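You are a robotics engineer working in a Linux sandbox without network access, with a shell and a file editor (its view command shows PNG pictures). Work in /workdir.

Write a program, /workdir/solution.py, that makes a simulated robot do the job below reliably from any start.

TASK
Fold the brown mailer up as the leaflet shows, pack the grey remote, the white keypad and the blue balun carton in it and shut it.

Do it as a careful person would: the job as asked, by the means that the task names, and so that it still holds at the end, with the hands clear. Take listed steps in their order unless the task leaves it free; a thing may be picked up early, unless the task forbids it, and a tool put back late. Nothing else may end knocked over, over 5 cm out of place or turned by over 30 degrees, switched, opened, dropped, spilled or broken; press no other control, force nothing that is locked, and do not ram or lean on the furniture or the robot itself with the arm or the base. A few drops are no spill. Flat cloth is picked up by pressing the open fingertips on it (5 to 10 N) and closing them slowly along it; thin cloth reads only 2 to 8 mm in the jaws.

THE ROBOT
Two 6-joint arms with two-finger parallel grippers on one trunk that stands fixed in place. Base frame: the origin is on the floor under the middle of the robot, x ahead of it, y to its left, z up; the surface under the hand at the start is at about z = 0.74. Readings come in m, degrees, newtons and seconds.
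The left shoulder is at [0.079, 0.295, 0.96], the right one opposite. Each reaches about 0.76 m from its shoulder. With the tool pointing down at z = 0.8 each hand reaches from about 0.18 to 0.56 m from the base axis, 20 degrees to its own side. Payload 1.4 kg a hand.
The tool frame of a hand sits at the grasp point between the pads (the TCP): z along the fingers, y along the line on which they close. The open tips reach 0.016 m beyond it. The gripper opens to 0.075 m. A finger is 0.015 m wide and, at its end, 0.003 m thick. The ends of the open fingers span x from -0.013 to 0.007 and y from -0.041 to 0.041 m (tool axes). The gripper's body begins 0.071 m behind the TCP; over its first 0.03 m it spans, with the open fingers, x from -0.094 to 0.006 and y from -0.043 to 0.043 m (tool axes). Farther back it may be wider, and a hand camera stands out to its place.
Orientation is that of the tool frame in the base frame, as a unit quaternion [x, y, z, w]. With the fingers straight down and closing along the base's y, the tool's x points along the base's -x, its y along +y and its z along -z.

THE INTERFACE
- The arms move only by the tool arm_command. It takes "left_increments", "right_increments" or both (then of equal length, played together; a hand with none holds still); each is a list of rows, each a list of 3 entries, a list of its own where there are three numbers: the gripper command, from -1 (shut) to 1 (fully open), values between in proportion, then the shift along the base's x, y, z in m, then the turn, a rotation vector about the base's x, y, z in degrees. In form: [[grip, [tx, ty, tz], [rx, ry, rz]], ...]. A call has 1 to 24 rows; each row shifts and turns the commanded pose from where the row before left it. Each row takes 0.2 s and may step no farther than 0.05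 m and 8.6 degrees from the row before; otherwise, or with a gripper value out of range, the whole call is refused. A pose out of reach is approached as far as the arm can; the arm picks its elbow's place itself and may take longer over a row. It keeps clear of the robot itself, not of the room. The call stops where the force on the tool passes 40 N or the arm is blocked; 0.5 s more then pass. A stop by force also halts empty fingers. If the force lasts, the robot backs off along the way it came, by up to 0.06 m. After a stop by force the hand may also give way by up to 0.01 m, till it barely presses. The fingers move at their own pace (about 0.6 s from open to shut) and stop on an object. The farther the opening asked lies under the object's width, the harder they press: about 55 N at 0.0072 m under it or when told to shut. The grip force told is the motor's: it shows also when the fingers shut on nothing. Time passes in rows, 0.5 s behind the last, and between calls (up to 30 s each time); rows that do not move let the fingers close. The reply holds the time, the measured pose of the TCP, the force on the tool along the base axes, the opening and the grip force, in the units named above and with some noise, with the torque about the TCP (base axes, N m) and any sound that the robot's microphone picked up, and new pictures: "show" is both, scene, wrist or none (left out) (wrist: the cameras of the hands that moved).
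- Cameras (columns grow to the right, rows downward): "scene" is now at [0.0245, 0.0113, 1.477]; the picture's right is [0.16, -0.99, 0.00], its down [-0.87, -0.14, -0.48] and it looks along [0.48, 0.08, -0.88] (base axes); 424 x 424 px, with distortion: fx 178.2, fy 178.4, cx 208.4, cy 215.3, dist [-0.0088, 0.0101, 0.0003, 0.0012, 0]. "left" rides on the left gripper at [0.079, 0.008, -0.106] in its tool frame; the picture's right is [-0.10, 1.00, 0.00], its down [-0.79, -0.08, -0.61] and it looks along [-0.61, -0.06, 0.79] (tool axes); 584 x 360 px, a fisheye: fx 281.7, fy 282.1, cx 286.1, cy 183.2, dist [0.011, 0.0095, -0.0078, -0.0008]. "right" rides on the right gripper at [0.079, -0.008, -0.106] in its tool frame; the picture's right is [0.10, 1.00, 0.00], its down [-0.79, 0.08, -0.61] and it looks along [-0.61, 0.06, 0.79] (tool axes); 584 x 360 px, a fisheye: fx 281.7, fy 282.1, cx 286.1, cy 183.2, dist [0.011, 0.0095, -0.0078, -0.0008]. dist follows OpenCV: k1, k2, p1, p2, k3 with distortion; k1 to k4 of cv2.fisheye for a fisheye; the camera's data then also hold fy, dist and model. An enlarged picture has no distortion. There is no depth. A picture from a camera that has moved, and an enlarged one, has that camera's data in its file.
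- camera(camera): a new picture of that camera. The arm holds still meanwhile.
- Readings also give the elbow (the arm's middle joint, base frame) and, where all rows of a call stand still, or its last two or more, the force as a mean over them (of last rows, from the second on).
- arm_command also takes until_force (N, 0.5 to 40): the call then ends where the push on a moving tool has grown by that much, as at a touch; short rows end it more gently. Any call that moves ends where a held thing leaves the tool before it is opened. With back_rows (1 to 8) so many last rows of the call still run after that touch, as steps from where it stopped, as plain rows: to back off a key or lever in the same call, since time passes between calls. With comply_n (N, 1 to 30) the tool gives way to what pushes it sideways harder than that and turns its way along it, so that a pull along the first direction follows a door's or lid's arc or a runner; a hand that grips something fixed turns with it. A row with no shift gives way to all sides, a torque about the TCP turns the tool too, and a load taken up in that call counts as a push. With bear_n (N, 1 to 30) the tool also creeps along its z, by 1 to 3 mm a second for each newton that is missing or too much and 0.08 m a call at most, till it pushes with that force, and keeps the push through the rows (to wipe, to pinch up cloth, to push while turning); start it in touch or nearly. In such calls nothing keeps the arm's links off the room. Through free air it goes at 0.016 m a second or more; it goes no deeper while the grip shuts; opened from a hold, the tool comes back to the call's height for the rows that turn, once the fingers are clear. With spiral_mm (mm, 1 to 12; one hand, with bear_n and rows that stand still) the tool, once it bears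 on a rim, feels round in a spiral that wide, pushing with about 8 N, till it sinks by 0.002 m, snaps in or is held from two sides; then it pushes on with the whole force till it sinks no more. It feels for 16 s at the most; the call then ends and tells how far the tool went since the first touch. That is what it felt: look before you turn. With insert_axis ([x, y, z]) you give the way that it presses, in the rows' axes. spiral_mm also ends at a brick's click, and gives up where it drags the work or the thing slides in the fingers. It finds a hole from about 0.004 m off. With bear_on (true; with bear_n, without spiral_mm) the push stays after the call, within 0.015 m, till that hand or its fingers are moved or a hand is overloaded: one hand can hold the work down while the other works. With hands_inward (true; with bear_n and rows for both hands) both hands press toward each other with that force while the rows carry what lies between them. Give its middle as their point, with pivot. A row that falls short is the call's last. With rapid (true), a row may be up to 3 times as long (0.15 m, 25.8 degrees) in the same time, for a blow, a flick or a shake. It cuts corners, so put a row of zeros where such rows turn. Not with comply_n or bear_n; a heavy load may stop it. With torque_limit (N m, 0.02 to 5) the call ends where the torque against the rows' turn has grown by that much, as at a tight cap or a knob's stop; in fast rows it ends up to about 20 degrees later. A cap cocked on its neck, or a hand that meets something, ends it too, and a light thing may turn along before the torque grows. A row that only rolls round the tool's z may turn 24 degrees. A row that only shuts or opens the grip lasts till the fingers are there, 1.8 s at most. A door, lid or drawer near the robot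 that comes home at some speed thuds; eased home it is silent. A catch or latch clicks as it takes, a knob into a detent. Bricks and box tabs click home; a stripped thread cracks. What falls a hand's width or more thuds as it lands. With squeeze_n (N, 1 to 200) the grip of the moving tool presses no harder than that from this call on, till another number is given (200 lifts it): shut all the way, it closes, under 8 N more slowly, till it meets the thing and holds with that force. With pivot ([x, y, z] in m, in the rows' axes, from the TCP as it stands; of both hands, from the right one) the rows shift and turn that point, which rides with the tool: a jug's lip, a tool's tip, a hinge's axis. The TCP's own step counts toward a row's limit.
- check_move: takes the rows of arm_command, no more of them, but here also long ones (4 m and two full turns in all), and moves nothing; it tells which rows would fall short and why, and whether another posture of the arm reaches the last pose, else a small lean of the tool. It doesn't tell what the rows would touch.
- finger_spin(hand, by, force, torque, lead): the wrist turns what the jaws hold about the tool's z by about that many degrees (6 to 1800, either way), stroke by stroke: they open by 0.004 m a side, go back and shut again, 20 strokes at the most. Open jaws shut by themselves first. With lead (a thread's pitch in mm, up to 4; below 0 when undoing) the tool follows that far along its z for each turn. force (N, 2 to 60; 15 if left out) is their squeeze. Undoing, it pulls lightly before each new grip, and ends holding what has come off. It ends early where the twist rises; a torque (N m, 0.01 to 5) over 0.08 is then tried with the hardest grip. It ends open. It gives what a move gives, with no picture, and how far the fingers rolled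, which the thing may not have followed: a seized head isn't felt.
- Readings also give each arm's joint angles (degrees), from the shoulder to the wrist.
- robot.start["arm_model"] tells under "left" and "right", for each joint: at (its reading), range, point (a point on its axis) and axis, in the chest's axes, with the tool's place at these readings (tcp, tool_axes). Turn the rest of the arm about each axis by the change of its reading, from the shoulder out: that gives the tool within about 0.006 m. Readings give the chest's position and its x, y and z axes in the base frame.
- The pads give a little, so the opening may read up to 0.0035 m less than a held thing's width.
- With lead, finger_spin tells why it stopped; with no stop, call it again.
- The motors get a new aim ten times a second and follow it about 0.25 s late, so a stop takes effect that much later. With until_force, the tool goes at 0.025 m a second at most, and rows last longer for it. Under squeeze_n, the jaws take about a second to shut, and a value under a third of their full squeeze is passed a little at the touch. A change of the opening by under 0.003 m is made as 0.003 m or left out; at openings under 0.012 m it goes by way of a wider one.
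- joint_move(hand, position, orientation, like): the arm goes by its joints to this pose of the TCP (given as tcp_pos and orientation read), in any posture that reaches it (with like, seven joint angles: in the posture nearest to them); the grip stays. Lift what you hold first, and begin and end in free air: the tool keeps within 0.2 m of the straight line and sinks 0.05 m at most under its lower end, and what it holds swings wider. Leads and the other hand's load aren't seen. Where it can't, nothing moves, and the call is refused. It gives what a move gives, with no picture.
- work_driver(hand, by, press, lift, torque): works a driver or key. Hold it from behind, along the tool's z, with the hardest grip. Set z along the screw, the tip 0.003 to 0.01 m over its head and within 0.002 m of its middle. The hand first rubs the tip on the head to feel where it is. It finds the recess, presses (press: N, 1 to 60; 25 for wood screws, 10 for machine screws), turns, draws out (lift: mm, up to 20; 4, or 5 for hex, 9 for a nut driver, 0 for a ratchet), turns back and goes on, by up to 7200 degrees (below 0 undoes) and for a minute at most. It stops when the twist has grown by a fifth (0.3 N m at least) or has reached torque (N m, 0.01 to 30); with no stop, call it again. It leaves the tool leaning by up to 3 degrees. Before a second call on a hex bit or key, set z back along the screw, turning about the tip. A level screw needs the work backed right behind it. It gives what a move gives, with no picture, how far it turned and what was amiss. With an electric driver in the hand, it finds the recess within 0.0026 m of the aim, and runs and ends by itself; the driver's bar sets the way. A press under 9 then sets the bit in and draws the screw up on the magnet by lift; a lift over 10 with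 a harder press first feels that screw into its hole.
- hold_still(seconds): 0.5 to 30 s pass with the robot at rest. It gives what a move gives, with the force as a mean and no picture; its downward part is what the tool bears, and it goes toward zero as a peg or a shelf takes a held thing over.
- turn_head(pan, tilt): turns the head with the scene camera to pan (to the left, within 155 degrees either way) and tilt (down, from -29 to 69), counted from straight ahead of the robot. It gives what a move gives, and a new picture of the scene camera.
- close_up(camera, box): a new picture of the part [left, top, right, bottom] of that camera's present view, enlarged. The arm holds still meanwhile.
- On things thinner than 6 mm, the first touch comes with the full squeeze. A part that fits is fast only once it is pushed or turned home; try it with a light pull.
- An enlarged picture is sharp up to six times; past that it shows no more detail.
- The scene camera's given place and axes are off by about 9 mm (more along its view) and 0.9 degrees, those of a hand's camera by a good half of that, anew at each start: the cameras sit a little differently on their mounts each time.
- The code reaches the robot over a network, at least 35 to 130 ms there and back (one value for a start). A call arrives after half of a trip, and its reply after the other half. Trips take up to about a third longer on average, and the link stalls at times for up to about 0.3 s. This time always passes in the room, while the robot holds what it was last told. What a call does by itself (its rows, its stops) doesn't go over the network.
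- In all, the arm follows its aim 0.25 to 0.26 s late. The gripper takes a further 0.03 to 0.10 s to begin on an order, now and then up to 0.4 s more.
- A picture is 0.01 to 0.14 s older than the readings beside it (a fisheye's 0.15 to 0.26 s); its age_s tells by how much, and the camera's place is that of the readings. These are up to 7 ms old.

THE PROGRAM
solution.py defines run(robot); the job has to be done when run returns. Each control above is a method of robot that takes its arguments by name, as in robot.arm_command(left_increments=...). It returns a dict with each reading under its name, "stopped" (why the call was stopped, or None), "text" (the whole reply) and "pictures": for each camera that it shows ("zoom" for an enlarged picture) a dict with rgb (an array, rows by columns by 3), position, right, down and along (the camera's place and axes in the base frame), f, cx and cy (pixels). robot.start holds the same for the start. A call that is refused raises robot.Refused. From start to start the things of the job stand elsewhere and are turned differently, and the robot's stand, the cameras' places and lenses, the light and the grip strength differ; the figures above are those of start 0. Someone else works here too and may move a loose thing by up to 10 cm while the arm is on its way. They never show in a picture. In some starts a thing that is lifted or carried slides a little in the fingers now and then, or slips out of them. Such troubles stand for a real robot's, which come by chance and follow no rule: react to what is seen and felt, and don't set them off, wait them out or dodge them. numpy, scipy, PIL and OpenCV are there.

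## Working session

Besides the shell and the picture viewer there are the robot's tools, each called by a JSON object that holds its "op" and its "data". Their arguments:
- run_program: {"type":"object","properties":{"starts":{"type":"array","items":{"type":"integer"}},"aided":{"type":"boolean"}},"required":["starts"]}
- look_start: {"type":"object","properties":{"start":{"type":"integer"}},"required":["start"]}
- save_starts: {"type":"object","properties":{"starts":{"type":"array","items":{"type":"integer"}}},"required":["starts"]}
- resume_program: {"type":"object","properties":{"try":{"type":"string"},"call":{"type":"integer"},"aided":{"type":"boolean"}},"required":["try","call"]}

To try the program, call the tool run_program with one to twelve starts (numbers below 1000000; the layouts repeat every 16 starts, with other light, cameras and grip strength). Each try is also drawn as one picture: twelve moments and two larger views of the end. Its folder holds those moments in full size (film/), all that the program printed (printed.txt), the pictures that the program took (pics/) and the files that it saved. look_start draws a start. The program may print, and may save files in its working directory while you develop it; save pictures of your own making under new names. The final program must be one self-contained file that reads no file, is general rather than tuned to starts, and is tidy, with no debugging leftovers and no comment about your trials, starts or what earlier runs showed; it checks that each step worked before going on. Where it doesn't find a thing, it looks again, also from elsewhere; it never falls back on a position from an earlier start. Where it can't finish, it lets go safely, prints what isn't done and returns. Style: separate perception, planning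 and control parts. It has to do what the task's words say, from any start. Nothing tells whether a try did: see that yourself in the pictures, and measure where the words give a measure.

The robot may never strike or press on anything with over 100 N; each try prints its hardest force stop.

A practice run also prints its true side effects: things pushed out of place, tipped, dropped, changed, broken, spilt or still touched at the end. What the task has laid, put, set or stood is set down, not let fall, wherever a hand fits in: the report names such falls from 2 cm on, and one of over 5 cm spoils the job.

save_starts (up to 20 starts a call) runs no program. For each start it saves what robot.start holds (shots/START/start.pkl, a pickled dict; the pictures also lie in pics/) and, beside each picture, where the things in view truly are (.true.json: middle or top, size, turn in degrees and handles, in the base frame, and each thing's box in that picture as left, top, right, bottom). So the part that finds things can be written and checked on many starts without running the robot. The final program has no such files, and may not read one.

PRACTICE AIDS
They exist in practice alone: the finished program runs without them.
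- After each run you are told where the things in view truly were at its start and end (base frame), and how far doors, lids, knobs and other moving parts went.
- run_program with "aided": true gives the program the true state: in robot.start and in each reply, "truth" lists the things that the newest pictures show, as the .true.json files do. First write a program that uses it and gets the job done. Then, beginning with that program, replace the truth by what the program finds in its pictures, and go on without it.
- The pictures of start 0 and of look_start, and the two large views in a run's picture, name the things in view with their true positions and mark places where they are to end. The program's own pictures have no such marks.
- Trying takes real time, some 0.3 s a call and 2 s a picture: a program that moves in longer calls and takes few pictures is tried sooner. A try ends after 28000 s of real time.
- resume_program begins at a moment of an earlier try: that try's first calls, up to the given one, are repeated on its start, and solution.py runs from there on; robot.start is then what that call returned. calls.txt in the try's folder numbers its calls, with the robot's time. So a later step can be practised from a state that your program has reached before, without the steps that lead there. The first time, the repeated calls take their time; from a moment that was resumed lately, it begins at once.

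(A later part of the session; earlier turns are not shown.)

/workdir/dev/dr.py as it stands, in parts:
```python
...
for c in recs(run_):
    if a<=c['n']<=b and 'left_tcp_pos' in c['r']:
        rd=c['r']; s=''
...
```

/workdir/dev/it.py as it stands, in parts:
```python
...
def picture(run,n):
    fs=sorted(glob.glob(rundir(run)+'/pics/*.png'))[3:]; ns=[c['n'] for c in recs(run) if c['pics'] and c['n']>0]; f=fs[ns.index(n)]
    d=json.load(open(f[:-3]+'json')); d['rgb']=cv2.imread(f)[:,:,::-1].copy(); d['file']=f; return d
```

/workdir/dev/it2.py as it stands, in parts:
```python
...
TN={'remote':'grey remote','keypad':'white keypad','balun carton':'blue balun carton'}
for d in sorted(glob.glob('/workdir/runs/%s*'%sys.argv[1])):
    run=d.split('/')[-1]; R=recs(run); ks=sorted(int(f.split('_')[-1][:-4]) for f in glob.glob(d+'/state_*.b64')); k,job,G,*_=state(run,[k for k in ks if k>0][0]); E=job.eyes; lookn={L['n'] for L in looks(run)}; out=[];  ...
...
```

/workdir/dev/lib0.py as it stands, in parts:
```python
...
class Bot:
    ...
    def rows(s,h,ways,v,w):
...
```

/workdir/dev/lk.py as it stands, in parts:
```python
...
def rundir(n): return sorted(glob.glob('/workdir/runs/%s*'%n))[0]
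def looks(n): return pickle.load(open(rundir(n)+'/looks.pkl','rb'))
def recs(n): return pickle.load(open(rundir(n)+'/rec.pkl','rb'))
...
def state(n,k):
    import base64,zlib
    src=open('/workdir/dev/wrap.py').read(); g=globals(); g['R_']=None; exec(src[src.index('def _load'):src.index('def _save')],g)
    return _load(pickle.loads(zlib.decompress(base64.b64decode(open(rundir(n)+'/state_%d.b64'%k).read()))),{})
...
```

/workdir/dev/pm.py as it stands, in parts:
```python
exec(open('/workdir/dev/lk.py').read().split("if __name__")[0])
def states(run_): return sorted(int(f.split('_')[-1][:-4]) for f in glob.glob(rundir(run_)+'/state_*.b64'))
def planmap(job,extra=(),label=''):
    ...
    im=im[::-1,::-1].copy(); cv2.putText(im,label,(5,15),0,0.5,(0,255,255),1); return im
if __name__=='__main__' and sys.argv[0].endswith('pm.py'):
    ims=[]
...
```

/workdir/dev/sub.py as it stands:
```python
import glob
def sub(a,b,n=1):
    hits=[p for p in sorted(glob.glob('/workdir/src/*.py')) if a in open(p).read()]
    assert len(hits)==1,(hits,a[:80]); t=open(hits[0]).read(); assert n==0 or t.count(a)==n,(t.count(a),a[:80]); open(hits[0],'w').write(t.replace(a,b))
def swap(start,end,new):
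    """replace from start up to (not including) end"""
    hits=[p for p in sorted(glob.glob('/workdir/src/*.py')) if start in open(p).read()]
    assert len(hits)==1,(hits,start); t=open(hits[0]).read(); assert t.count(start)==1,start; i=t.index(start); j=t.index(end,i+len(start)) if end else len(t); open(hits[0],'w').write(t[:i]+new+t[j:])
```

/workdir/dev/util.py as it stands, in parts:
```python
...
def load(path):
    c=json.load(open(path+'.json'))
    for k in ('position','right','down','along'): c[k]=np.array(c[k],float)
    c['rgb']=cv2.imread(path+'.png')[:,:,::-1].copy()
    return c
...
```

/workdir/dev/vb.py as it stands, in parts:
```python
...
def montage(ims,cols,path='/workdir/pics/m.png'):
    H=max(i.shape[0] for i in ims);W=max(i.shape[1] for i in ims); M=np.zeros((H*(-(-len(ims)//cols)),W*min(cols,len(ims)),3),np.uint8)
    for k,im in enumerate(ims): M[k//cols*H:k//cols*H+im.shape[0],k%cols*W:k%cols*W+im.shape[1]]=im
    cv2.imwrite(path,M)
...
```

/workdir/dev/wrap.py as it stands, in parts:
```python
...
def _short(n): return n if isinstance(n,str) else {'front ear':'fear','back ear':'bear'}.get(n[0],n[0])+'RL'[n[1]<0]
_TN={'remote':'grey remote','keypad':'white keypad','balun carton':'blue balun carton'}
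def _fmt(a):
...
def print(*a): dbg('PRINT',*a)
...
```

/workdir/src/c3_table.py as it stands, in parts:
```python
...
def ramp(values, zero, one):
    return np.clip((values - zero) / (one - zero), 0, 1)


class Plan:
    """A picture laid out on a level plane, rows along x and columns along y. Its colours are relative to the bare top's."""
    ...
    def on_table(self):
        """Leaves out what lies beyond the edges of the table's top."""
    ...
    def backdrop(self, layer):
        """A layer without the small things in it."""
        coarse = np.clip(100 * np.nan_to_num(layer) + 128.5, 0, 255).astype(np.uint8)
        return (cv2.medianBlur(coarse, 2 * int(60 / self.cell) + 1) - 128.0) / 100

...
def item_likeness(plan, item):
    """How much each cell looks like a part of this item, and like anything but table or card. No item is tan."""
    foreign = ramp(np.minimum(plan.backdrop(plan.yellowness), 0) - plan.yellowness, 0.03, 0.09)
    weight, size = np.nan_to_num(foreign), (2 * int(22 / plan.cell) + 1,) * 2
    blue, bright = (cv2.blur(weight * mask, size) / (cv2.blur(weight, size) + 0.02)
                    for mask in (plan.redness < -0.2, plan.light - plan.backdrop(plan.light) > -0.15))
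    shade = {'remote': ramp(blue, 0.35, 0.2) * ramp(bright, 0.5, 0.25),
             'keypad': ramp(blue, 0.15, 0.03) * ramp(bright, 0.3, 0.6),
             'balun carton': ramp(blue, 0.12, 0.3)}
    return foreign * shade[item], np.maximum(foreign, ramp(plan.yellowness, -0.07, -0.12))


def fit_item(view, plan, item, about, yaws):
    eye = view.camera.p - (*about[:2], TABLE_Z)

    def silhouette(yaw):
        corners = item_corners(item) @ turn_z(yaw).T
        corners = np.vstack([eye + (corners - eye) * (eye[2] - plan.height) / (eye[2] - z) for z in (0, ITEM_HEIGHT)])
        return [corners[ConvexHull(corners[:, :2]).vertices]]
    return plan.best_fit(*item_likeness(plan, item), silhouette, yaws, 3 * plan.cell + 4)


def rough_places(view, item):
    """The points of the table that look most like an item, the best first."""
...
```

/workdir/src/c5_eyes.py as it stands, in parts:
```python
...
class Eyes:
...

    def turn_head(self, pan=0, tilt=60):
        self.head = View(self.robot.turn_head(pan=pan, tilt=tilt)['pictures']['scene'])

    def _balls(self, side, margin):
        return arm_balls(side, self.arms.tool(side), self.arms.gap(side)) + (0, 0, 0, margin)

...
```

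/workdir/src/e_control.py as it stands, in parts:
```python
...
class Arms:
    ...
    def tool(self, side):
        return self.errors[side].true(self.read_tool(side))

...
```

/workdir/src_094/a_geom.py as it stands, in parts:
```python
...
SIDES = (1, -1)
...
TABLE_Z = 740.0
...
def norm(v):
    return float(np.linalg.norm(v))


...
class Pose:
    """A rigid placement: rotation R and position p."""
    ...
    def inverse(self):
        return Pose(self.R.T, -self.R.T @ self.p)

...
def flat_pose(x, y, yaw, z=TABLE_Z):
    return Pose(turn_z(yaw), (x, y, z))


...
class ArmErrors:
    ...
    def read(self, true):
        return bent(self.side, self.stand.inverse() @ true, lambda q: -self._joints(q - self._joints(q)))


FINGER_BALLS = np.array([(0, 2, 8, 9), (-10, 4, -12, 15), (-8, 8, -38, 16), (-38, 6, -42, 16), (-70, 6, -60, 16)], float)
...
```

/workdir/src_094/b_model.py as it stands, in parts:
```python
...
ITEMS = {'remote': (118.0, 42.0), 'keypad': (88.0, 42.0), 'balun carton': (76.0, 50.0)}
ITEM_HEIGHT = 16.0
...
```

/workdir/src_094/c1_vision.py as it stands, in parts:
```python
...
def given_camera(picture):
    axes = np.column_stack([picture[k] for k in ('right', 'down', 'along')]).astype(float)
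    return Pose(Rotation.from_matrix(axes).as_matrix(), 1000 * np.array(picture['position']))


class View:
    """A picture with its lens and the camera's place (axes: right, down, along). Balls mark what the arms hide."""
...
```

View /workdir/pics/m.png

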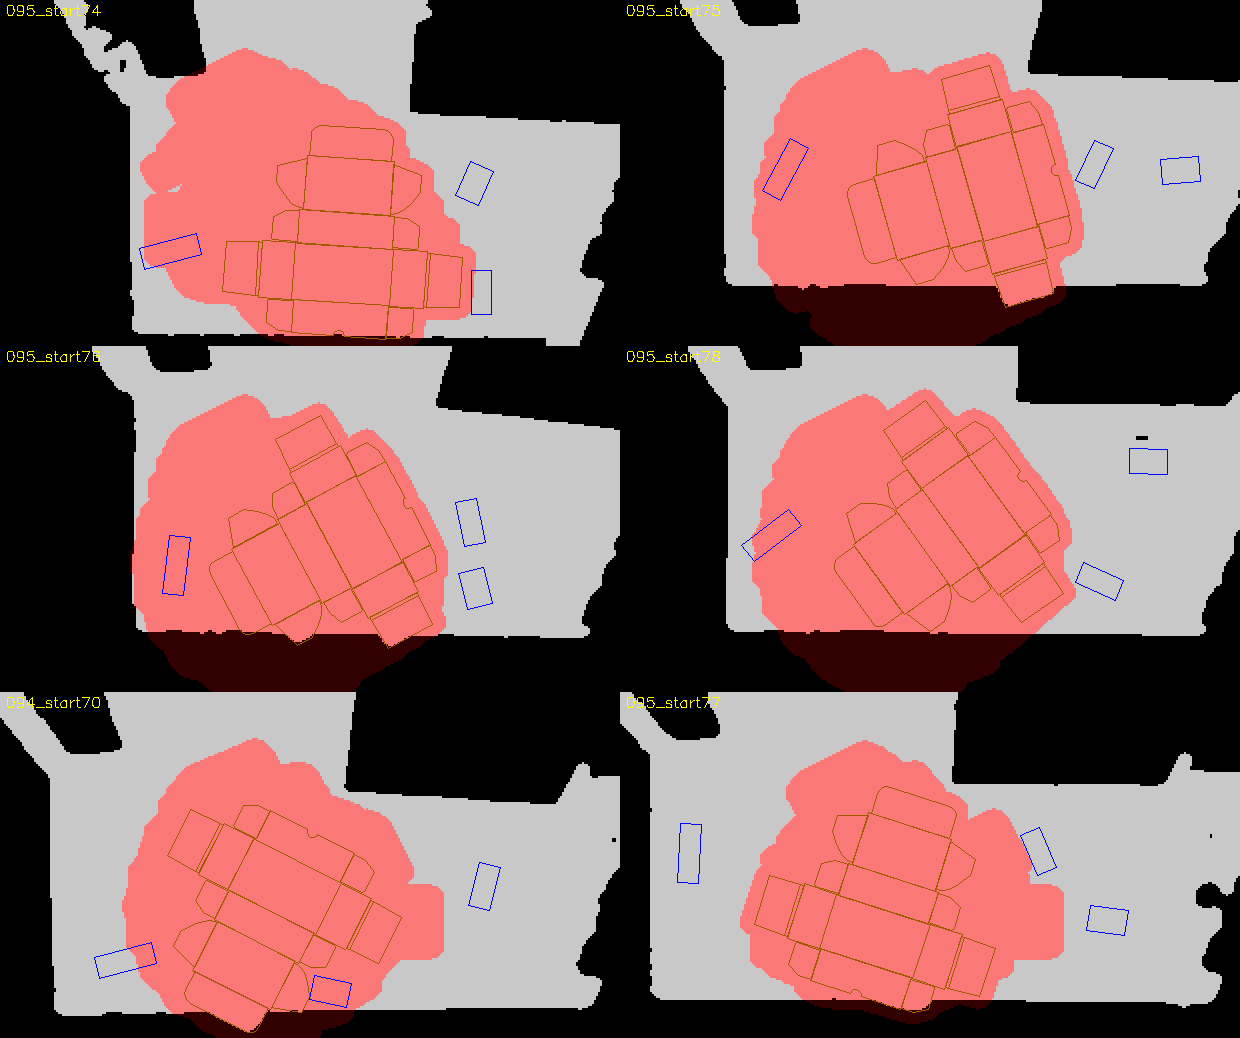

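```bash
cd /workdir && cat dev/it.py | head -30; sed -n 1,60p src/c1_vision.py; grep -c "item.*None" runs/095_start7[4568]/log.txt; grep "item.*None" runs/095_start7[4578]/log.txt runs/095_start69/log.txt | awk '{print $1,$3,$4}' | tr '\n' ' '
```

```text
exec(open('/workdir/dev/lk.py').read().split("if __name__")[0])
import os
def picture(run,n):
    fs=sorted(glob.glob(rundir(run)+'/pics/*.png'))[3:]; ns=[c['n'] for c in recs(run) if c['pics'] and c['n']>0]; f=fs[ns.index(n)]
    d=json.load(open(f[:-3]+'json')); d['rgb']=cv2.imread(f)[:,:,::-1].copy(); d['file']=f; return d


# ---------------------------------------------------------------------------
# Perception: pictures and edges
# ---------------------------------------------------------------------------

def rows_unit(v):
    return v / (np.linalg.norm(v, axis=-1, keepdims=True) + 1e-9)


def rows_dot(a, b):
    return (a * b).sum(-1)


def sample(image, pixels):
    """Values of an image at any array of pixel positions; NaN outside it."""
    flat = np.asarray(pixels, np.float32).reshape(-1, 2)
    block = np.zeros((-(-len(flat) // 1024) * 1024 or 1024, 2), np.float32)
    block[:len(flat)] = flat
    values = cv2.remap(image, block.reshape(-1, 1024, 2), None, cv2.INTER_LINEAR, borderValue=np.nan)
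    return values.reshape(-1)[:len(flat)].reshape(np.shape(pixels)[:-1])


def given_camera(picture):
    axes = np.column_stack([picture[k] for k in ('right', 'down', 'along')]).astype(float)
    return Pose(Rotation.from_matrix(axes).as_matrix(), 1000 * np.array(picture['position']))


class View:
    """A picture with its lens and the camera's place (axes: right, down, along). Balls mark what the arms hide."""

    def __init__(self, picture, camera=None, balls=()):
        self.rgb = np.asarray(picture['rgb'])
        self.camera = camera or given_camera(picture)
        self.focus = vec(picture['f'], picture.get('fy', picture['f']))
        self.centre = vec(picture['cx'], picture['cy'])
        self.fisheye = picture.get('model') == 'fisheye'
        self.distortion = np.array(picture.get('dist', np.zeros(5)), float)
        smooth = np.log(cv2.GaussianBlur(self.rgb.astype(np.float32), (0, 0), 0.7) + 8)
        self.redness = smooth[..., 0] - smooth[..., 1]
        self.yellowness = smooth[..., 1] - smooth[..., 2]
        self.light = smooth.mean(-1)
        self.grey = cv2.GaussianBlur(self.rgb.astype(np.float32).mean(-1), (0, 0), 0.7)
        self.hidden = self._behind(balls)
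        dark = self.light < np.percentile(self.light, 80) - 1.15
        self.card_redness = np.where(dark | self.hidden, np.float32(np.nan), self.redness)

    def _behind(self, balls):
        mask, angles = np.zeros(self.light.shape, np.uint8), np.arange(0, 360, 20)
        for *middle, radius in balls:
            sight = vec(*middle) - self.camera.p
            if sight @ self.camera.R[:, 2] > radius + 10:
                across = unit(np.cross(sight, self.camera.R[:, 1]))
                ring = middle + radius * (np.outer(cos(angles), across) + np.outer(sin(angles), np.cross(unit(sight), across)))
                cv2.fillConvexPoly(mask, np.clip(self.pixels(ring), -9999, 9999).astype(np.int32), 1)
        return mask > 0

    def pixels(self, points, camera=None):
        x, y, z = np.moveaxis((camera or self.camera).inverse()(points), -1, 0)
        k = self.distortion
runs/095_start74/log.txt:2
runs/095_start75/log.txt:6
runs/095_start76/log.txt:16
runs/095_start78/log.txt:7
runs/095_start74/log.txt: #224 remote runs/095_start74/log.txt: #282 remote runs/095_start75/log.txt: #120 keypad runs/095_start75/log.txt: #165 keypad runs/095_start75/log.txt: #190 keypad runs/095_start75/log.txt: #218 keypad runs/095_start75/log.txt: #245 keypad runs/095_start75/log.txt: #300 keypad runs/095_start77/log.txt: #93 keypad runs/095_start77/log.txt: #121 keypad runs/095_start78/log.txt: #117 remote runs/095_start78/log.txt: #175 remote runs/095_start78/log.txt: #229 remote runs/095_start78/log.txt: #235 remote runs/095_start78/log.txt: #266 remote runs/095_start78/log.txt: #296 remote runs/095_start78/log.txt: #309 remote runs/095_start69/log.txt: #103 keypad 
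```

```bash
cd /workdir && cat > /tmp/v1.py <<'EOF'
exec(open('/workdir/dev/it.py').read())
ims=[]
for run_,n,item in (('095_start76',105,'remote'),('095_start76',142,'remote'),('095_start76',152,'remote'),('095_start78',117,'remote'),('095_start75',120,'keypad'),('095_start77',93,'keypad')):
    d=picture(run_,n); c=[c for c in recs(run_) if c['n']==n][0]
    ims.append(d['rgb'][:,:,::-1].copy()); print(run_,n,c['name'],c['kw'])
montage(ims,3)
EOF
python3 /tmp/v1.py; grep -B3 -A2 "#120 keypad" runs/095_start75/log.txt | cut -c1-100
```

```text
095_start76 105 close_up {'camera': 'scene', 'box': [91, 148, 158, 215]}
095_start76 142 close_up {'camera': 'scene', 'box': [182, 192, 264, 274]}
095_start76 152 camera {'camera': 'right'}
095_start78 117 camera {'camera': 'right'}
095_start75 120 camera {'camera': 'right'}
095_start77 93 camera {'camera': 'right'}
  look #103  (488,-176,16) q0.94 err 0,-0,0.1 
  item #106 keypad (538,-372,26) err -1,1,-4
  item #110 keypad (534,-370,30) err 2,-3,0
  item #120 keypad None 
> take 1 keypad (0, -15, 15, -30, 30) #107-122 t157 
> put_down (542,-372,45) #122-127 t164 
```

View /workdir/pics/m.png

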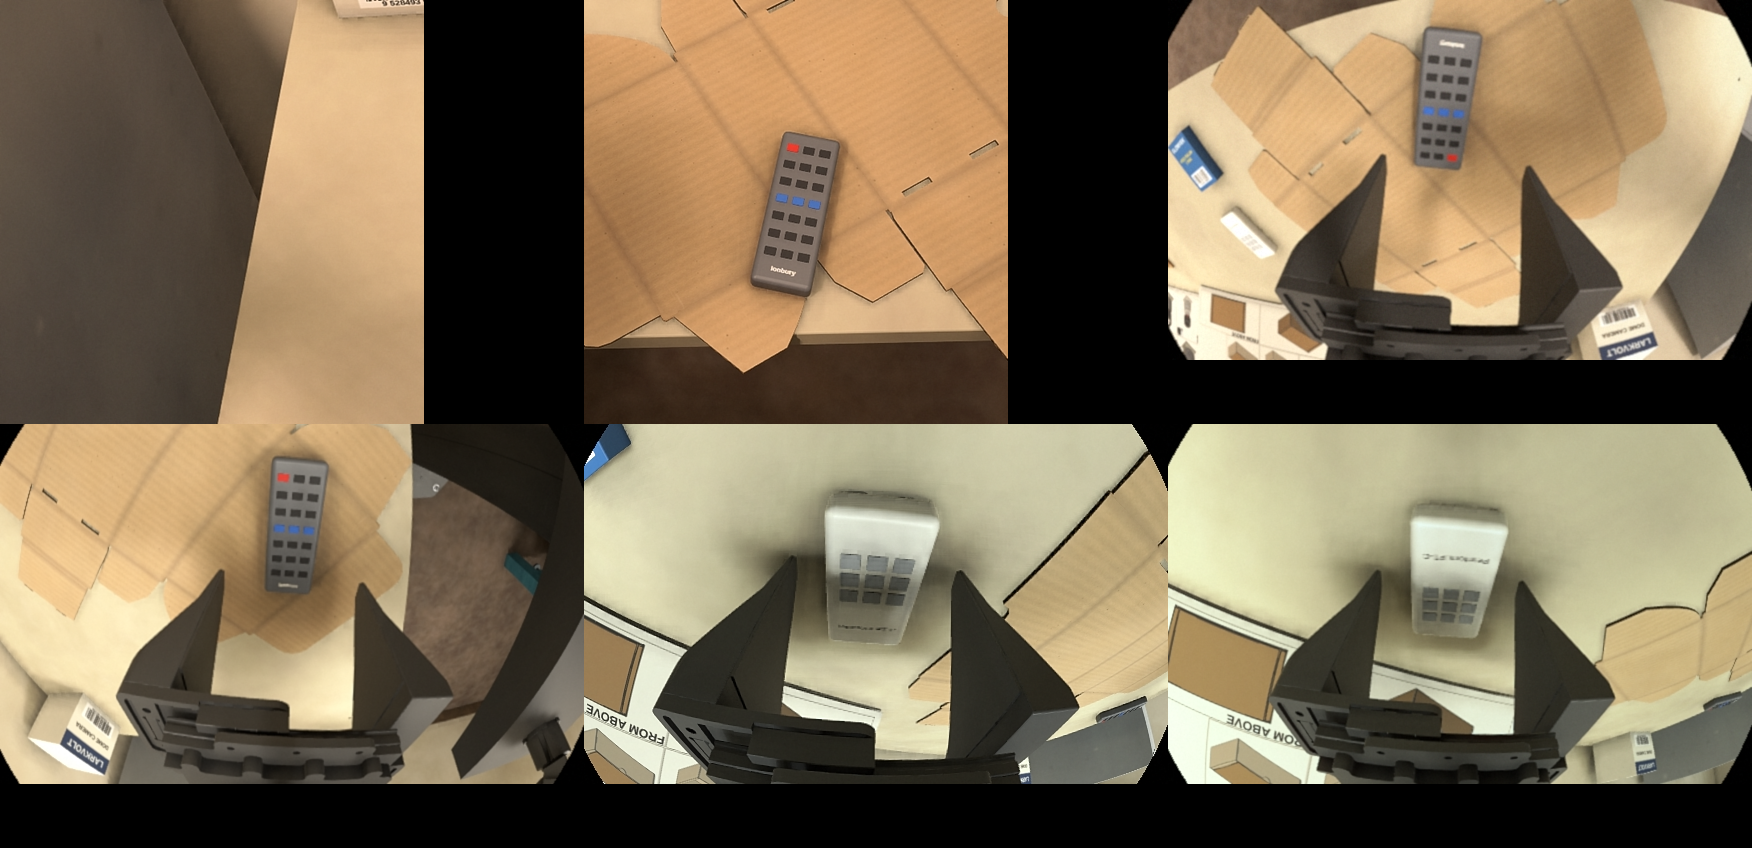

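```bash
cd /workdir && cat > dev/iv.py <<'EOF'
exec(open('/workdir/dev/it.py').read())
TN={'remote':'grey remote','keypad':'white keypad','balun carton':'blue balun carton'}
def build(runs):
    out=[]
    for run_ in runs:
        ks=sorted(int(f.split('_')[-1][:-4]) for f in glob.glob(rundir(run_)+'/state_*.b64')); ks=[k for k in ks if k>40]
        if not ks: continue
        _,job,G,*_=state(run_,ks[0]); e=job.eyes; fs=sorted(glob.glob(rundir(run_)+'/pics/*.png'))[3:]; R=recs(run_); last=None; looked={L['n'] for L in looks(run_)}
        pi=-1
        for c in R:
            if 'left_tcp_pos' in c['r']: last=c['r']
            if not(c['pics'] and c['n']>0): continue
            pi+=1
            if c['n']<48 or c['n'] in looked or c['name']=='turn_head': continue
            job.arms.reading=last; f=fs[pi]; d=json.load(open(f[:-3]+'json')); cam=c['kw']['camera']
            if cam=='scene': camera=given_camera(d)@e.correction; balls=np.vstack([e._balls(s,8) for s in SIDES]); whole=c['kw']['box'][2]-c['kw']['box'][0]>120
            else: s=1 if cam=='right' else -1; camera=job.arms.tool(s)@e.mounts[s]; balls=e._balls(s,-3)[:2*len(FINGER_BALLS)]; whole=False
            at=camera.p+camera.R[:,2]*(TABLE_Z-camera.p[2])/camera.R[2,2] if cam=='scene' else job.arms.tool(s).p
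            for item in ITEMS:
                t=c['items'].get(TN[item])
                if not t: continue
                T=G['gauge']@flat_pose(1000*t['centre'][0],1000*t['centre'][1],t['yaw']+90)
                if whole or norm((T.p-at)[:2])<50:
                    low=cam!='scene' and at[2]<790
                    out.append(dict(run=run_,n=c['n'],item=item,kind='whole' if whole else 'low' if low else cam[0].replace('r','w').replace('l','w'),file=f,cam=(camera.R,camera.p),balls=balls,T=(T.R,T.p)))
    return out
def viewo(o):
    d=json.load(open(o['file'][:-3]+'json')); d['rgb']=cv2.imread(o['file'])[:,:,::-1].copy(); return View(d,Pose(*o['cam']),o['balls'])
if __name__=='__main__' and sys.argv[0].endswith('iv.py'):
    o=build([d.split('/')[-1] for p in sys.argv[1:] for d in glob.glob('/workdir/runs/%s*'%p)]); pickle.dump(o,open('/workdir/dev/iv.pkl','wb'))
    import collections; print(collections.Counter((x['kind'],x['item']) for x in o))
EOF
python3 dev/iv.py 094 095; cat > /tmp/v2.py <<'EOF'
exec(open('/workdir/dev/iv.py').read().split("if __name__=='__main__' and sys.argv[0].endswith('iv.py')")[0])
O=pickle.load(open('/workdir/dev/iv.pkl','rb')); import collections; S=collections.defaultdict(list)
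for o in O:
    if o['kind'] not in 'sw': continue
    v=viewo(o); T=Pose(*o['T']); plan=Plan(v,T.p[:2]-170,T.p[:2]+170,ITEM_HEIGHT,2)
    loc=np.abs(T.inverse()(np.dstack([plan.xy,np.full(plan.light.shape,TABLE_Z)]))[...,:2]); m=(loc<np.array(ITEMS[o['item']])/2-6).all(-1)&np.isfinite(plan.light)
    if m.sum()<50: continue
    by,br,bl=(plan.backdrop(l)[m].mean() for l in (plan.yellowness,plan.redness,plan.light))
    S[o['item'],o['kind'],abs(T.p[1])<90].append((np.percentile(plan.redness[m],25),np.percentile(plan.redness[m],50),np.median(plan.yellowness[m]),np.median(plan.light[m]),br,by,bl))
np.set_printoptions(precision=2,suppress=True,linewidth=200)
for k in sorted(S): a=np.array(S[k]); print(k,len(a),a.min(0),a.max(0))
EOF
python3 /tmp/v2.py
```

```text
Counter({('whole', 'remote'): 273, ('whole', 'keypad'): 273, ('whole', 'balun carton'): 273, ('w', 'remote'): 36, ('low', 'remote'): 24, ('w', 'keypad'): 22, ('s', 'remote'): 19, ('w', 'balun carton'): 16, ('low', 'keypad'): 14, ('low', 'balun carton'): 4, ('s', 'keypad'): 3, ('s', 'balun carton'): 3})
numpy/lib/_nanfunctions_impl.py:1406: RuntimeWarning: All-NaN slice encountered
  return _nanquantile_unchecked(
Traceback (most recent call last):
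  File "/tmp/v2.py", line 5, in <module>
    v=viewo(o); T=Pose(*o['T']); plan=Plan(v,T.p[:2]-170,T.p[:2]+170,ITEM_HEIGHT,2)
                                      ~~~~^^^^^^^^^^^^^^^^^^^^^^^^^^^^^^^^^^^^^^^^^
  File "/workdir/src/c3_table.py", line 21, in __init__
    top &= yellowness < np.percentile(yellowness[top], 35) + 0.07
                        ~~~~~~~~~~~~~^^^^^^^^^^^^^^^^^^^^^
IndexError: index -1 is out of bounds for axis 0 with size 0
```

```bash
cd /workdir && python3 - <<'EOF'
s=open('dev/iv.py').read()
s=s.replace("at=camera.p+camera.R[:,2]*(TABLE_Z-camera.p[2])/camera.R[2,2] if cam=='scene' else job.arms.tool(s).p","ray=camera.R@((212-d['cx'])/d['f'],(212-d['cy'])/d['f'],1); at=camera.p+ray*(TABLE_Z-camera.p[2])/ray[2] if cam=='scene' else job.arms.tool(s).p")
s=s.replace("if c['n']<48 or","if c['n']<48 or pi>=len(fs) or")
open('dev/iv.py','w').write(s)
EOF
python3 dev/iv.py 094 095; python3 /tmp/v2.py 2>&1 | tail -12
```

```text
Counter({('whole', 'remote'): 273, ('whole', 'keypad'): 273, ('whole', 'balun carton'): 273, ('s', 'remote'): 101, ('s', 'balun carton'): 96, ('s', 'keypad'): 94, ('w', 'remote'): 36, ('low', 'remote'): 24, ('w', 'keypad'): 22, ('w', 'balun carton'): 16, ('low', 'keypad'): 14, ('low', 'balun carton'): 4})
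('balun carton', 's', np.False_) 91 [-0.53 -0.43 -0.47 -0.56 -0.01 -0.01 -0.17] [-0.43 -0.25 -0.34 -0.26  0.    0.    0.  ]
('balun carton', 's', np.True_) 5 [-0.52 -0.39 -0.5  -0.35  0.   -0.   -0.21] [-0.4  -0.25 -0.33 -0.21  0.09  0.1  -0.09]
('balun carton', 'w', np.False_) 13 [-0.47 -0.36 -0.43 -0.67 -0.   -0.01 -0.32] [-0.35 -0.21 -0.3  -0.29  0.    0.01 -0.11]
('balun carton', 'w', np.True_) 3 [-0.53 -0.33 -0.43 -0.3  -0.09 -0.12 -0.27] [-0.51 -0.32 -0.42 -0.14  0.01  0.01 -0.19]
('keypad', 's', np.False_) 94 [-0.11 -0.1  -0.16  0.12  0.   -0.01 -0.09] [-0.05 -0.04 -0.11  0.3   0.    0.    0.02]
('keypad', 'w', np.False_) 22 [-0.09 -0.07 -0.14  0.01 -0.   -0.   -0.12] [-0.04 -0.03 -0.11  0.21  0.01  0.01 -0.03]
('remote', 's', np.False_) 71 [-0.08 -0.07 -0.21 -0.74 -0.02 -0.06 -0.4 ] [-0.05 -0.05 -0.18 -0.39  0.    0.    0.01]
('remote', 's', np.True_) 30 [-0.17 -0.16 -0.3  -0.45 -0.   -0.01 -0.22] [-0.07 -0.06 -0.2  -0.24  0.06  0.04 -0.06]
('remote', 'w', np.False_) 18 [-0.07 -0.07 -0.19 -0.69 -0.01 -0.07 -0.28] [ 0.01  0.01 -0.16 -0.36  0.01  0.    0.05]
('remote', 'w', np.True_) 18 [-0.17 -0.16 -0.3  -0.67 -0.   -0.01 -0.39] [-0.06 -0.05 -0.16 -0.35  0.11  0.12 -0.12]
```

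```bash
cd /workdir && cat > /tmp/v3.py <<'EOF'
exec(open('/workdir/dev/iv.py').read().split("if __name__=='__main__' and sys.argv[0].endswith('iv.py')")[0])
O=pickle.load(open('/workdir/dev/iv.pkl','rb')); import collections; S=collections.defaultdict(list); seen=set()
for o in O:
    T=Pose(*o['T']); item=o['item']; key=(o['run'],item,o['kind'],tuple(np.round(T.p/20)),round(T.yaw/20))
    if key in seen or o['kind'] not in sys.argv[1].split(','): continue
    seen.add(key); v=viewo(o)
    if o['kind']=='whole':
        ds=[norm((p-T.p)[:2]) for p,_ in zip(rough_places(v,item),range(2))]
        if ds[0]>40: print(o['run'],o['n'],item,np.round(ds))
        continue
    plan=Plan(v,T.p[:2]-170,T.p[:2]+170,ITEM_HEIGHT/2,2).on_table()
    P,_=fit_item(v,plan,item,T.p,range(0,180,10)); P,c=fit_item(v,plan,item,P.p,P.yaw+np.arange(-7,8))
    S[item,o['kind']].append((round(c,2),int(norm((P.p-T.p)[:2])),o['run'][-2:],o['n']))
for k in sorted(S): print(k,len(S[k]),sorted(S[k])[:5],'maxerr',max(x[1] for x in S[k]))
EOF
python3 /tmp/v3.py s,w,low; python3 - <<'EOF'
exec(open('/workdir/dev/sub.py').read())
sub("for mask in (plan.redness < -0.2,","for mask in (plan.redness < -0.27,")
EOF
python3 /tmp/v3.py s,w,low,whole
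```

```text
('balun carton', 'low') 4 [(0.79, 4, '75', 67), (0.81, 4, '79', 64), (0.85, 4, '74', 94), (0.87, 4, '73', 67)] maxerr 4
('balun carton', 's') 29 [(0.89, 2, '66', 252), (0.89, 2, '68', 51), (0.89, 2, '74', 109), (0.9, 2, '67', 51), (0.9, 2, '68', 74)] maxerr 6
('balun carton', 'w') 14 [(0.55, 19, '70', 79), (0.83, 0, '66', 230), (0.85, 1, '66', 255), (0.86, 2, '68', 672), (0.86, 2, '70', 565)] maxerr 19
('keypad', 'low') 9 [(0.37, 48, '75', 218), (0.41, 48, '75', 120), (0.43, 7, '77', 121), (0.44, 10, '69', 103), (0.48, 2, '77', 93)] maxerr 48
('keypad', 's') 25 [(0.74, 0, '66', 142), (0.74, 2, '75', 106), (0.74, 4, '65', 50), (0.74, 4, '73', 53), (0.75, 0, '75', 134)] maxerr 6
('keypad', 'w') 17 [(0.79, 2, '69', 93), (0.8, 2, '75', 208), (0.81, 8, '77', 111), (0.82, 4, '75', 110), (0.82, 4, '75', 138)] maxerr 8
('remote', 'low') 16 [(0.45, 0, '78', 309), (0.64, 0, '74', 236), (0.68, 1, '78', 157), (0.7, 1, '74', 149), (0.72, 2, '76', 92)] maxerr 6
('remote', 's') 35 [(0.34, 4, '76', 106), (0.58, 4, '76', 142), (0.65, 2, '76', 77), (0.74, 4, '78', 142), (0.77, 2, '78', 112)] maxerr 4
('remote', 'w') 25 [(0.2, 113, '76', 82), (0.26, 61, '76', 152), (0.37, 1, '78', 117), (0.38, 1, '78', 296), (0.4, 0, '74', 224)] maxerr 113
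094_start65 417 remote [403. 404.]
094_start66 659 remote [635. 572.]
094_start68 643 remote [490. 496.]
094_start70 536 remote [501. 477.]
095_start76 102 remote [399.   7.]
('balun carton', 'low') 4 [(0.79, 4, '75', 67), (0.79, 4, '79', 64), (0.85, 4, '74', 94), (0.87, 4, '73', 67)] maxerr 4
('balun carton', 's') 29 [(0.88, 2, '74', 109), (0.89, 0, '75', 54), (0.89, 2, '66', 252), (0.89, 2, '68', 51), (0.9, 0, '64', 251)] maxerr 6
('balun carton', 'w') 14 [(0.54, 19, '70', 79), (0.81, 0, '66', 230), (0.83, 1, '66', 255), (0.84, 1, '66', 687), (0.84, 2, '70', 565)] maxerr 19
('keypad', 'low') 9 [(0.37, 48, '75', 218), (0.41, 48, '75', 120), (0.43, 7, '77', 121), (0.44, 10, '69', 103), (0.48, 2, '77', 93)] maxerr 48
('keypad', 's') 25 [(0.74, 0, '66', 142), (0.74, 2, '75', 106), (0.74, 4, '65', 50), (0.74, 4, '73', 53), (0.75, 0, '75', 134)] maxerr 6
('keypad', 'w') 17 [(0.79, 2, '69', 93), (0.8, 2, '75', 208), (0.81, 8, '77', 111), (0.82, 4, '75', 110), (0.82, 4, '75', 138)] maxerr 8
('remote', 'low') 16 [(0.45, 0, '78', 309), (0.64, 0, '74', 236), (0.68, 1, '78', 157), (0.7, 1, '74', 149), (0.72, 2, '76', 92)] maxerr 6
('remote', 's') 35 [(0.34, 4, '76', 106), (0.58, 4, '76', 142), (0.65, 2, '76', 77), (0.74, 4, '78', 142), (0.77, 2, '78', 112)] maxerr 4
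('remote', 'w') 25 [(0.2, 113, '76', 82), (0.26, 61, '76', 152), (0.37, 1, '78', 117), (0.38, 1, '78', 296), (0.4, 0, '74', 224)] maxerr 113
```

```bash
cd /workdir && cat > /tmp/v4.py <<'EOF'
exec(open('/workdir/dev/iv.py').read().split("if __name__=='__main__' and sys.argv[0].endswith('iv.py')")[0])
O=pickle.load(open('/workdir/dev/iv.pkl','rb')); rows=[]
for run_,n in (('76',142),('76',152),('76',106),('78',117),('76',82)):
    o=[o for o in O if o['run'][-2:]==run_ and o['n']==n and o['item']=='remote'][0]; v=viewo(o); T=Pose(*o['T'])
    plan=Plan(v,T.p[:2]-170,T.p[:2]+170,ITEM_HEIGHT/2,2).on_table(); a,b=item_likeness(plan,'remote')
    g=lambda x,lo,hi: np.nan_to_num(np.clip((x-lo)/(hi-lo),0,1))*255
    rows.append(np.hstack([g(plan.yellowness,-0.3,0.2),g(plan.light,-1,0.3),g(plan.backdrop(plan.light),-1,0.3),g(a,0,1),g(b,0,1)]))
cv2.imwrite('/workdir/pics/m.png',np.vstack(rows))
EOF
python3 /tmp/v4.py
```

```text
[ WARN:0@0.485] global loadsave.cpp:1063 imwrite_ Unsupported depth image for selected encoder is fallbacked to CV_8U.
```

View /workdir/pics/m.png

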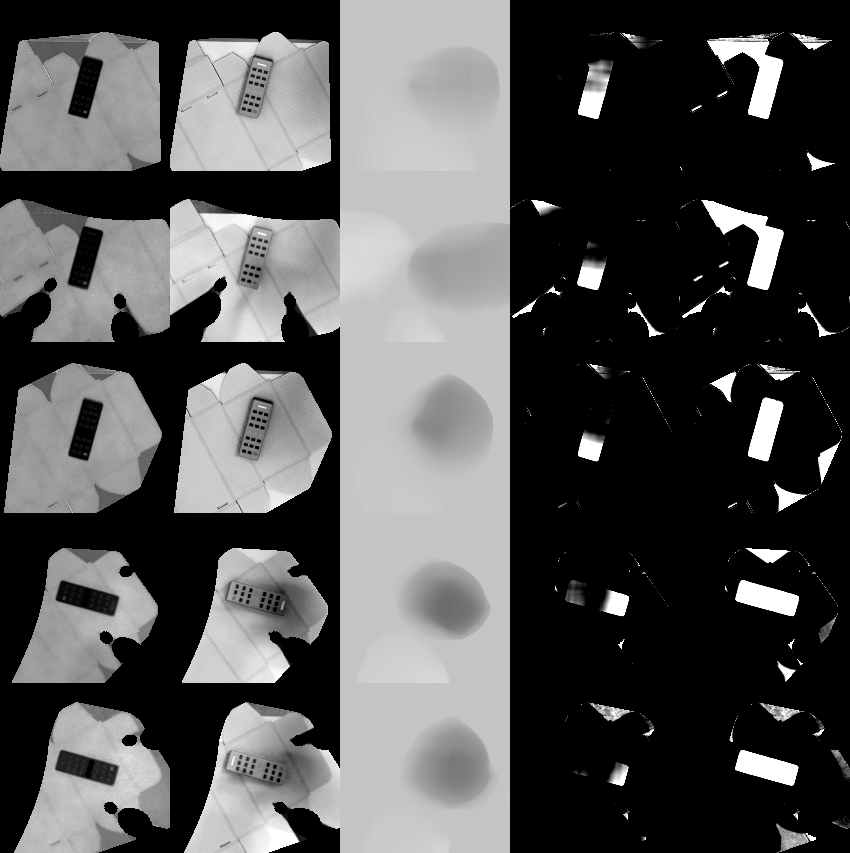

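```bash
cd /workdir && python3 - <<'EOF'
exec(open('/workdir/dev/sub.py').read())
swap("    blue, bright = (cv2.blur(weight * mask","def fit_item(","""    blue, dark, bright = (cv2.blur(weight * mask, size) / (cv2.blur(weight, size) + 0.02) for mask in (
        plan.redness < -0.27, plan.light < -0.06, plan.light - plan.backdrop(plan.light) > -0.15))
    shade = {'remote': ramp(blue, 0.35, 0.2) * ramp(dark, 0.4, 0.65),
             'keypad': ramp(blue, 0.15, 0.03) * ramp(bright, 0.3, 0.6) * ramp(dark, 0.9, 0.65),
             'balun carton': ramp(blue, 0.12, 0.3)}
    clutter = np.maximum(foreign, ramp(plan.yellowness, -0.07, -0.12))
    return foreign * shade[item], clutter * ramp(plan.light, 0.12, 0) if item == 'remote' else clutter


""")
EOF
grep -n -B3 -A14 "^def item_likeness" src/c3_table.py | head -30; python3 /tmp/v3.py s,w,low,whole; ls dev
```

```text
82-    return place if contrast > 0.45 else None
83-
84-
85:def item_likeness(plan, item):
86-    """How much each cell looks like a part of this item, and like anything but table or card. No item is tan."""
87-    foreign = ramp(np.minimum(plan.backdrop(plan.yellowness), 0) - plan.yellowness, 0.03, 0.09)
88-    weight, size = np.nan_to_num(foreign), (2 * int(22 / plan.cell) + 1,) * 2
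89-    blue, dark, bright = (cv2.blur(weight * mask, size) / (cv2.blur(weight, size) + 0.02) for mask in (
90-        plan.redness < -0.27, plan.light < -0.06, plan.light - plan.backdrop(plan.light) > -0.15))
91-    shade = {'remote': ramp(blue, 0.35, 0.2) * ramp(dark, 0.4, 0.65),
92-             'keypad': ramp(blue, 0.15, 0.03) * ramp(bright, 0.3, 0.6) * ramp(dark, 0.9, 0.65),
93-             'balun carton': ramp(blue, 0.12, 0.3)}
94-    clutter = np.maximum(foreign, ramp(plan.yellowness, -0.07, -0.12))
95-    return foreign * shade[item], clutter * ramp(plan.light, 0.12, 0) if item == 'remote' else clutter
96-
97-
98-def fit_item(view, plan, item, about, yaws):
99-    eye = view.camera.p - (*about[:2], TABLE_Z)
('balun carton', 'low') 4 [(0.79, 4, '75', 67), (0.79, 4, '79', 64), (0.85, 4, '74', 94), (0.87, 4, '73', 67)] maxerr 4
('balun carton', 's') 29 [(0.88, 2, '74', 109), (0.89, 0, '75', 54), (0.89, 2, '66', 252), (0.89, 2, '68', 51), (0.9, 0, '64', 251)] maxerr 6
('balun carton', 'w') 14 [(0.54, 19, '70', 79), (0.81, 0, '66', 230), (0.83, 1, '66', 255), (0.84, 1, '66', 687), (0.84, 2, '70', 565)] maxerr 19
('keypad', 'low') 9 [(0.31, 48, '75', 218), (0.35, 7, '77', 121), (0.4, 7, '69', 103), (0.4, 48, '75', 120), (0.46, 2, '77', 93)] maxerr 48
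('keypad', 's') 25 [(0.74, 0, '66', 142), (0.74, 2, '75', 106), (0.74, 4, '65', 50), (0.74, 4, '73', 53), (0.75, 0, '75', 134)] maxerr 6
('keypad', 'w') 17 [(0.79, 2, '65', 422), (0.79, 2, '69', 93), (0.8, 2, '75', 208), (0.81, 4, '64', 212), (0.81, 5, '77', 84)] maxerr 10
('remote', 'low') 16 [(0.76, 4, '77', 66), (0.8, 2, '76', 64), (0.82, 2, '79', 92), (0.84, 1, '74', 149), (0.84, 1, '78', 157)] maxerr 6
('remote', 's') 35 [(0.81, 2, '76', 194), (0.82, 2, '73', 107), (0.84, 2, '64', 49), (0.84, 2, '76', 52), (0.84, 4, '77', 52)] maxerr 4
('remote', 'w') 25 [(0.57, 6, '78', 92), (0.89, 0, '76', 152), (0.9, 1, '78', 296), (0.9, 2, '76', 57), (0.9, 4, '66', 71)] maxerr 7
cal48.pkl
cal49.pkl
cal8.py
ck.py
dq-1.npy
dq1.npy
dr.py
e1.py
e2.py
e3.py
e4.py
e5.py
e6.py
e7.py
exp.py
g1.py
it.py
it2.py
iv.pkl
iv.py
kin.py
l.sh
lastdefs.py
lib0.py
lk.py
ll.sh
mk.sh
model0.py
mont.py
off.py
pm.py
rec.py
rp.py
s.py
s1.py
sub.py
t1.py
t10.py
t2.py
t3.py
t4.py
t5.py
t6.py
t7.py
t8.py
t9.py
tr.py
util.py
v1.py
v2.py
v3.py
v4.py
v5.py
v6.py
v7.py
v8.py
v9.py
vb.py
w1.py
w10.py
w11.py
w12.py
w13.py
w2.py
w3.py
w4.py
w5.py
w6.py
w7.py
w8.py
w9.py
wrap.py
x1.py
x2.py
x3.py
x4.py
x5.py
x6.py
x7.py
xh.py
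xl.py
```

```bash
cd /workdir && grep -n -A22 "^def leaning" src/a_geom.py; grep -n -A12 "^def pointing" src/a_geom.py; grep -n -A16 "^def arm_balls" src/a_geom.py; grep -n -A14 "^def body_clearance" src/a_geom.py; grep -n -A10 "^def joint_margin" src/a_geom.py; sed -n 60,90p src/b_model.py
```

```text
174:def leaning(side, tool, force, point=(0, 0, TIP)):
175-    """The pose to command so that a point of the tool, blocked where it is, presses with this force (N)."""
176-    return bent(side, tool, lambda q: JOINT_GIVE * joint_torques(side, q, point, force))
177-
178-
179-class ArmErrors:
180-    """How an arm differs from its readings: offsets of its joints, sag of its wrist and the set of its shoulder."""
181-
182-    def __init__(self, side, offsets=np.zeros(6), stand=Pose()):
183-        self.side, self.offsets, self.stand = side, offsets, stand
184-
185-    def _joints(self, q):
186-        return self.offsets + HAND_SAG * joint_torques(self.side, q, HAND_MIDDLE, 9.81 * UP)
187-
188-    def true(self, read):
189-        return self.stand @ bent(self.side, read, self._joints)
190-
191-    def read(self, true):
192-        return bent(self.side, self.stand.inverse() @ true, lambda q: -self._joints(q - self._joints(q)))
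193-
194-
195-FINGER_BALLS = np.array([(0, 2, 8, 9), (-10, 4, -12, 15), (-8, 8, -38, 16), (-38, 6, -42, 16), (-70, 6, -60, 16)], float)
196-PALM_BALLS = np.array([(x, y, -80, 17) for x in (-80, -45, -10) for y in (-35, 35)]
92:def pointing(azimuth, tilt, roll=0.0):
93-    """Tool axes with the fingers leaning by tilt toward azimuth; at roll 0 the camera trails."""
94-    z = vec(cos(azimuth) * sin(tilt), sin(azimuth) * sin(tilt), -cos(tilt))
95-    x = vec(-cos(azimuth) * cos(tilt), -sin(azimuth) * cos(tilt), -sin(tilt))
96-    return np.column_stack([x, np.cross(z, x), z]) @ turn_z(roll)
97-
98-
99-# ---------------------------------------------------------------------------
100-# The arms
101-# ---------------------------------------------------------------------------
102-
103-JOINT_RANGE = np.array([[-148, 173], [-88, 118], [2, 175], [-88, 88], [2, 178], [-118, 118]], float)
104-UPPER_ARM, FOREARM, FOREARM_KINK, WRIST_LINK = 264.0, 252.3, 13.76, 73.7
200:def arm_balls(side, tool, gap=0.0):
201-    """Balls (middle and radius) that cover the fingers, the hand, the wrist's motor and the forearm."""
202-    q = joints_for(side, tool)
203-    _, elbow, bend, wrist = arm_shape(side, q)[1]
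204-    finger = FINGER_BALLS + (0, gap / 2, 0, 0)
205-    hand = np.vstack([finger, finger * (1, -1, 1, 1), PALM_BALLS])
206-    motor = wrist - 45 * np.cross(vec(-sin(side * q[0]), cos(side * q[0]), 0), unit(wrist - bend))
207-    arm = [(*motor, 40)] + [(*(bend + t * (elbow - bend)), 42) for t in (0, 0.25, 0.5, 0.75, 1)]
208-    return np.vstack([np.column_stack([tool(hand[:, :3]), hand[:, 3]]), arm])
209-
210-
211-def body_clearance(balls):
212-    """Room between an arm's balls and the robot's own plate and shoulders."""
213-    x, y, z, radius = balls[:-3].T
214-    plate = np.stack([x - 170, z - 868], -1)
215-    plate = np.linalg.norm(np.maximum(plate, 0), axis=-1) + np.minimum(plate.max(-1), 0)
216-    shoulders = np.linalg.norm([x - 15, np.abs(y) - 300, np.maximum(z - 950, 0)], axis=0) - 111
211:def body_clearance(balls):
212-    """Room between an arm's balls and the robot's own plate and shoulders."""
213-    x, y, z, radius = balls[:-3].T
214-    plate = np.stack([x - 170, z - 868], -1)
215-    plate = np.linalg.norm(np.maximum(plate, 0), axis=-1) + np.minimum(plate.max(-1), 0)
216-    shoulders = np.linalg.norm([x - 15, np.abs(y) - 300, np.maximum(z - 950, 0)], axis=0) - 111
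217-    return (np.minimum(plate, shoulders) - radius).min()
218-
219-
220-def between(side, a, b, stride, swing_stride):
221-    """Poses from a to b in even steps. Wide turns follow the joints, so that they stay within range."""
222-    swing = turn_vector(b.R @ a.R.T)
223-    qa, qb = joints_for(side, a), joints_for(side, b)
224-    n = max(1, int(np.ceil(max(norm(b.p - a.p) / stride, norm(swing) / swing_stride) - 1e-6)))
225-    while True:
147:def joint_margin(side, tool):
148-    """Degrees left to the nearest joint limit; a nearly straight elbow counts as a limit."""
149-    q = joints_for(side, tool)
150-    return min(np.minimum(q - JOINT_RANGE[:, 0], JOINT_RANGE[:, 1] - q).min(), q[2] - FOREARM_KINK - 12)
151-
152-
153-JOINT_GIVE = np.degrees(1 / vec(350, 400, 550, 35, 17, 11))
154-HAND_SAG = vec(0, -0.05, -0.03, -0.5, -0.85, -0.2)
155-HAND_MIDDLE = vec(-25, 0, -120)
156-
157-
            R = turn(axis * folds.get(name, 0.0))
            frames[name] = frames[parent] @ Pose(R, crease - R @ crease)
    return frames


def mailer_corners(place, folds):
    return np.vstack([frame(np.column_stack([outline, np.full(len(outline), CARD / 2)]))
                      for frame, (_, _, _, outline) in zip(panel_frames(place, folds).values(), PANELS.values())])


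def blank_outlines(place):
    return [place(np.column_stack([outline, np.zeros(len(outline))])) for _, _, _, outline in PANELS.values()]


# ---------------------------------------------------------------------------
# The items, in the order of packing, with their length and width
# ---------------------------------------------------------------------------

ITEMS = {'remote': (118.0, 42.0), 'keypad': (88.0, 42.0), 'balun carton': (76.0, 50.0)}
ITEM_HEIGHT = 16.0


def item_corners(item):
    return np.array([(1, 1, 0), (-1, 1, 0), (-1, -1, 0), (1, -1, 0)]) * (*ITEMS[item], 0) / 2
```

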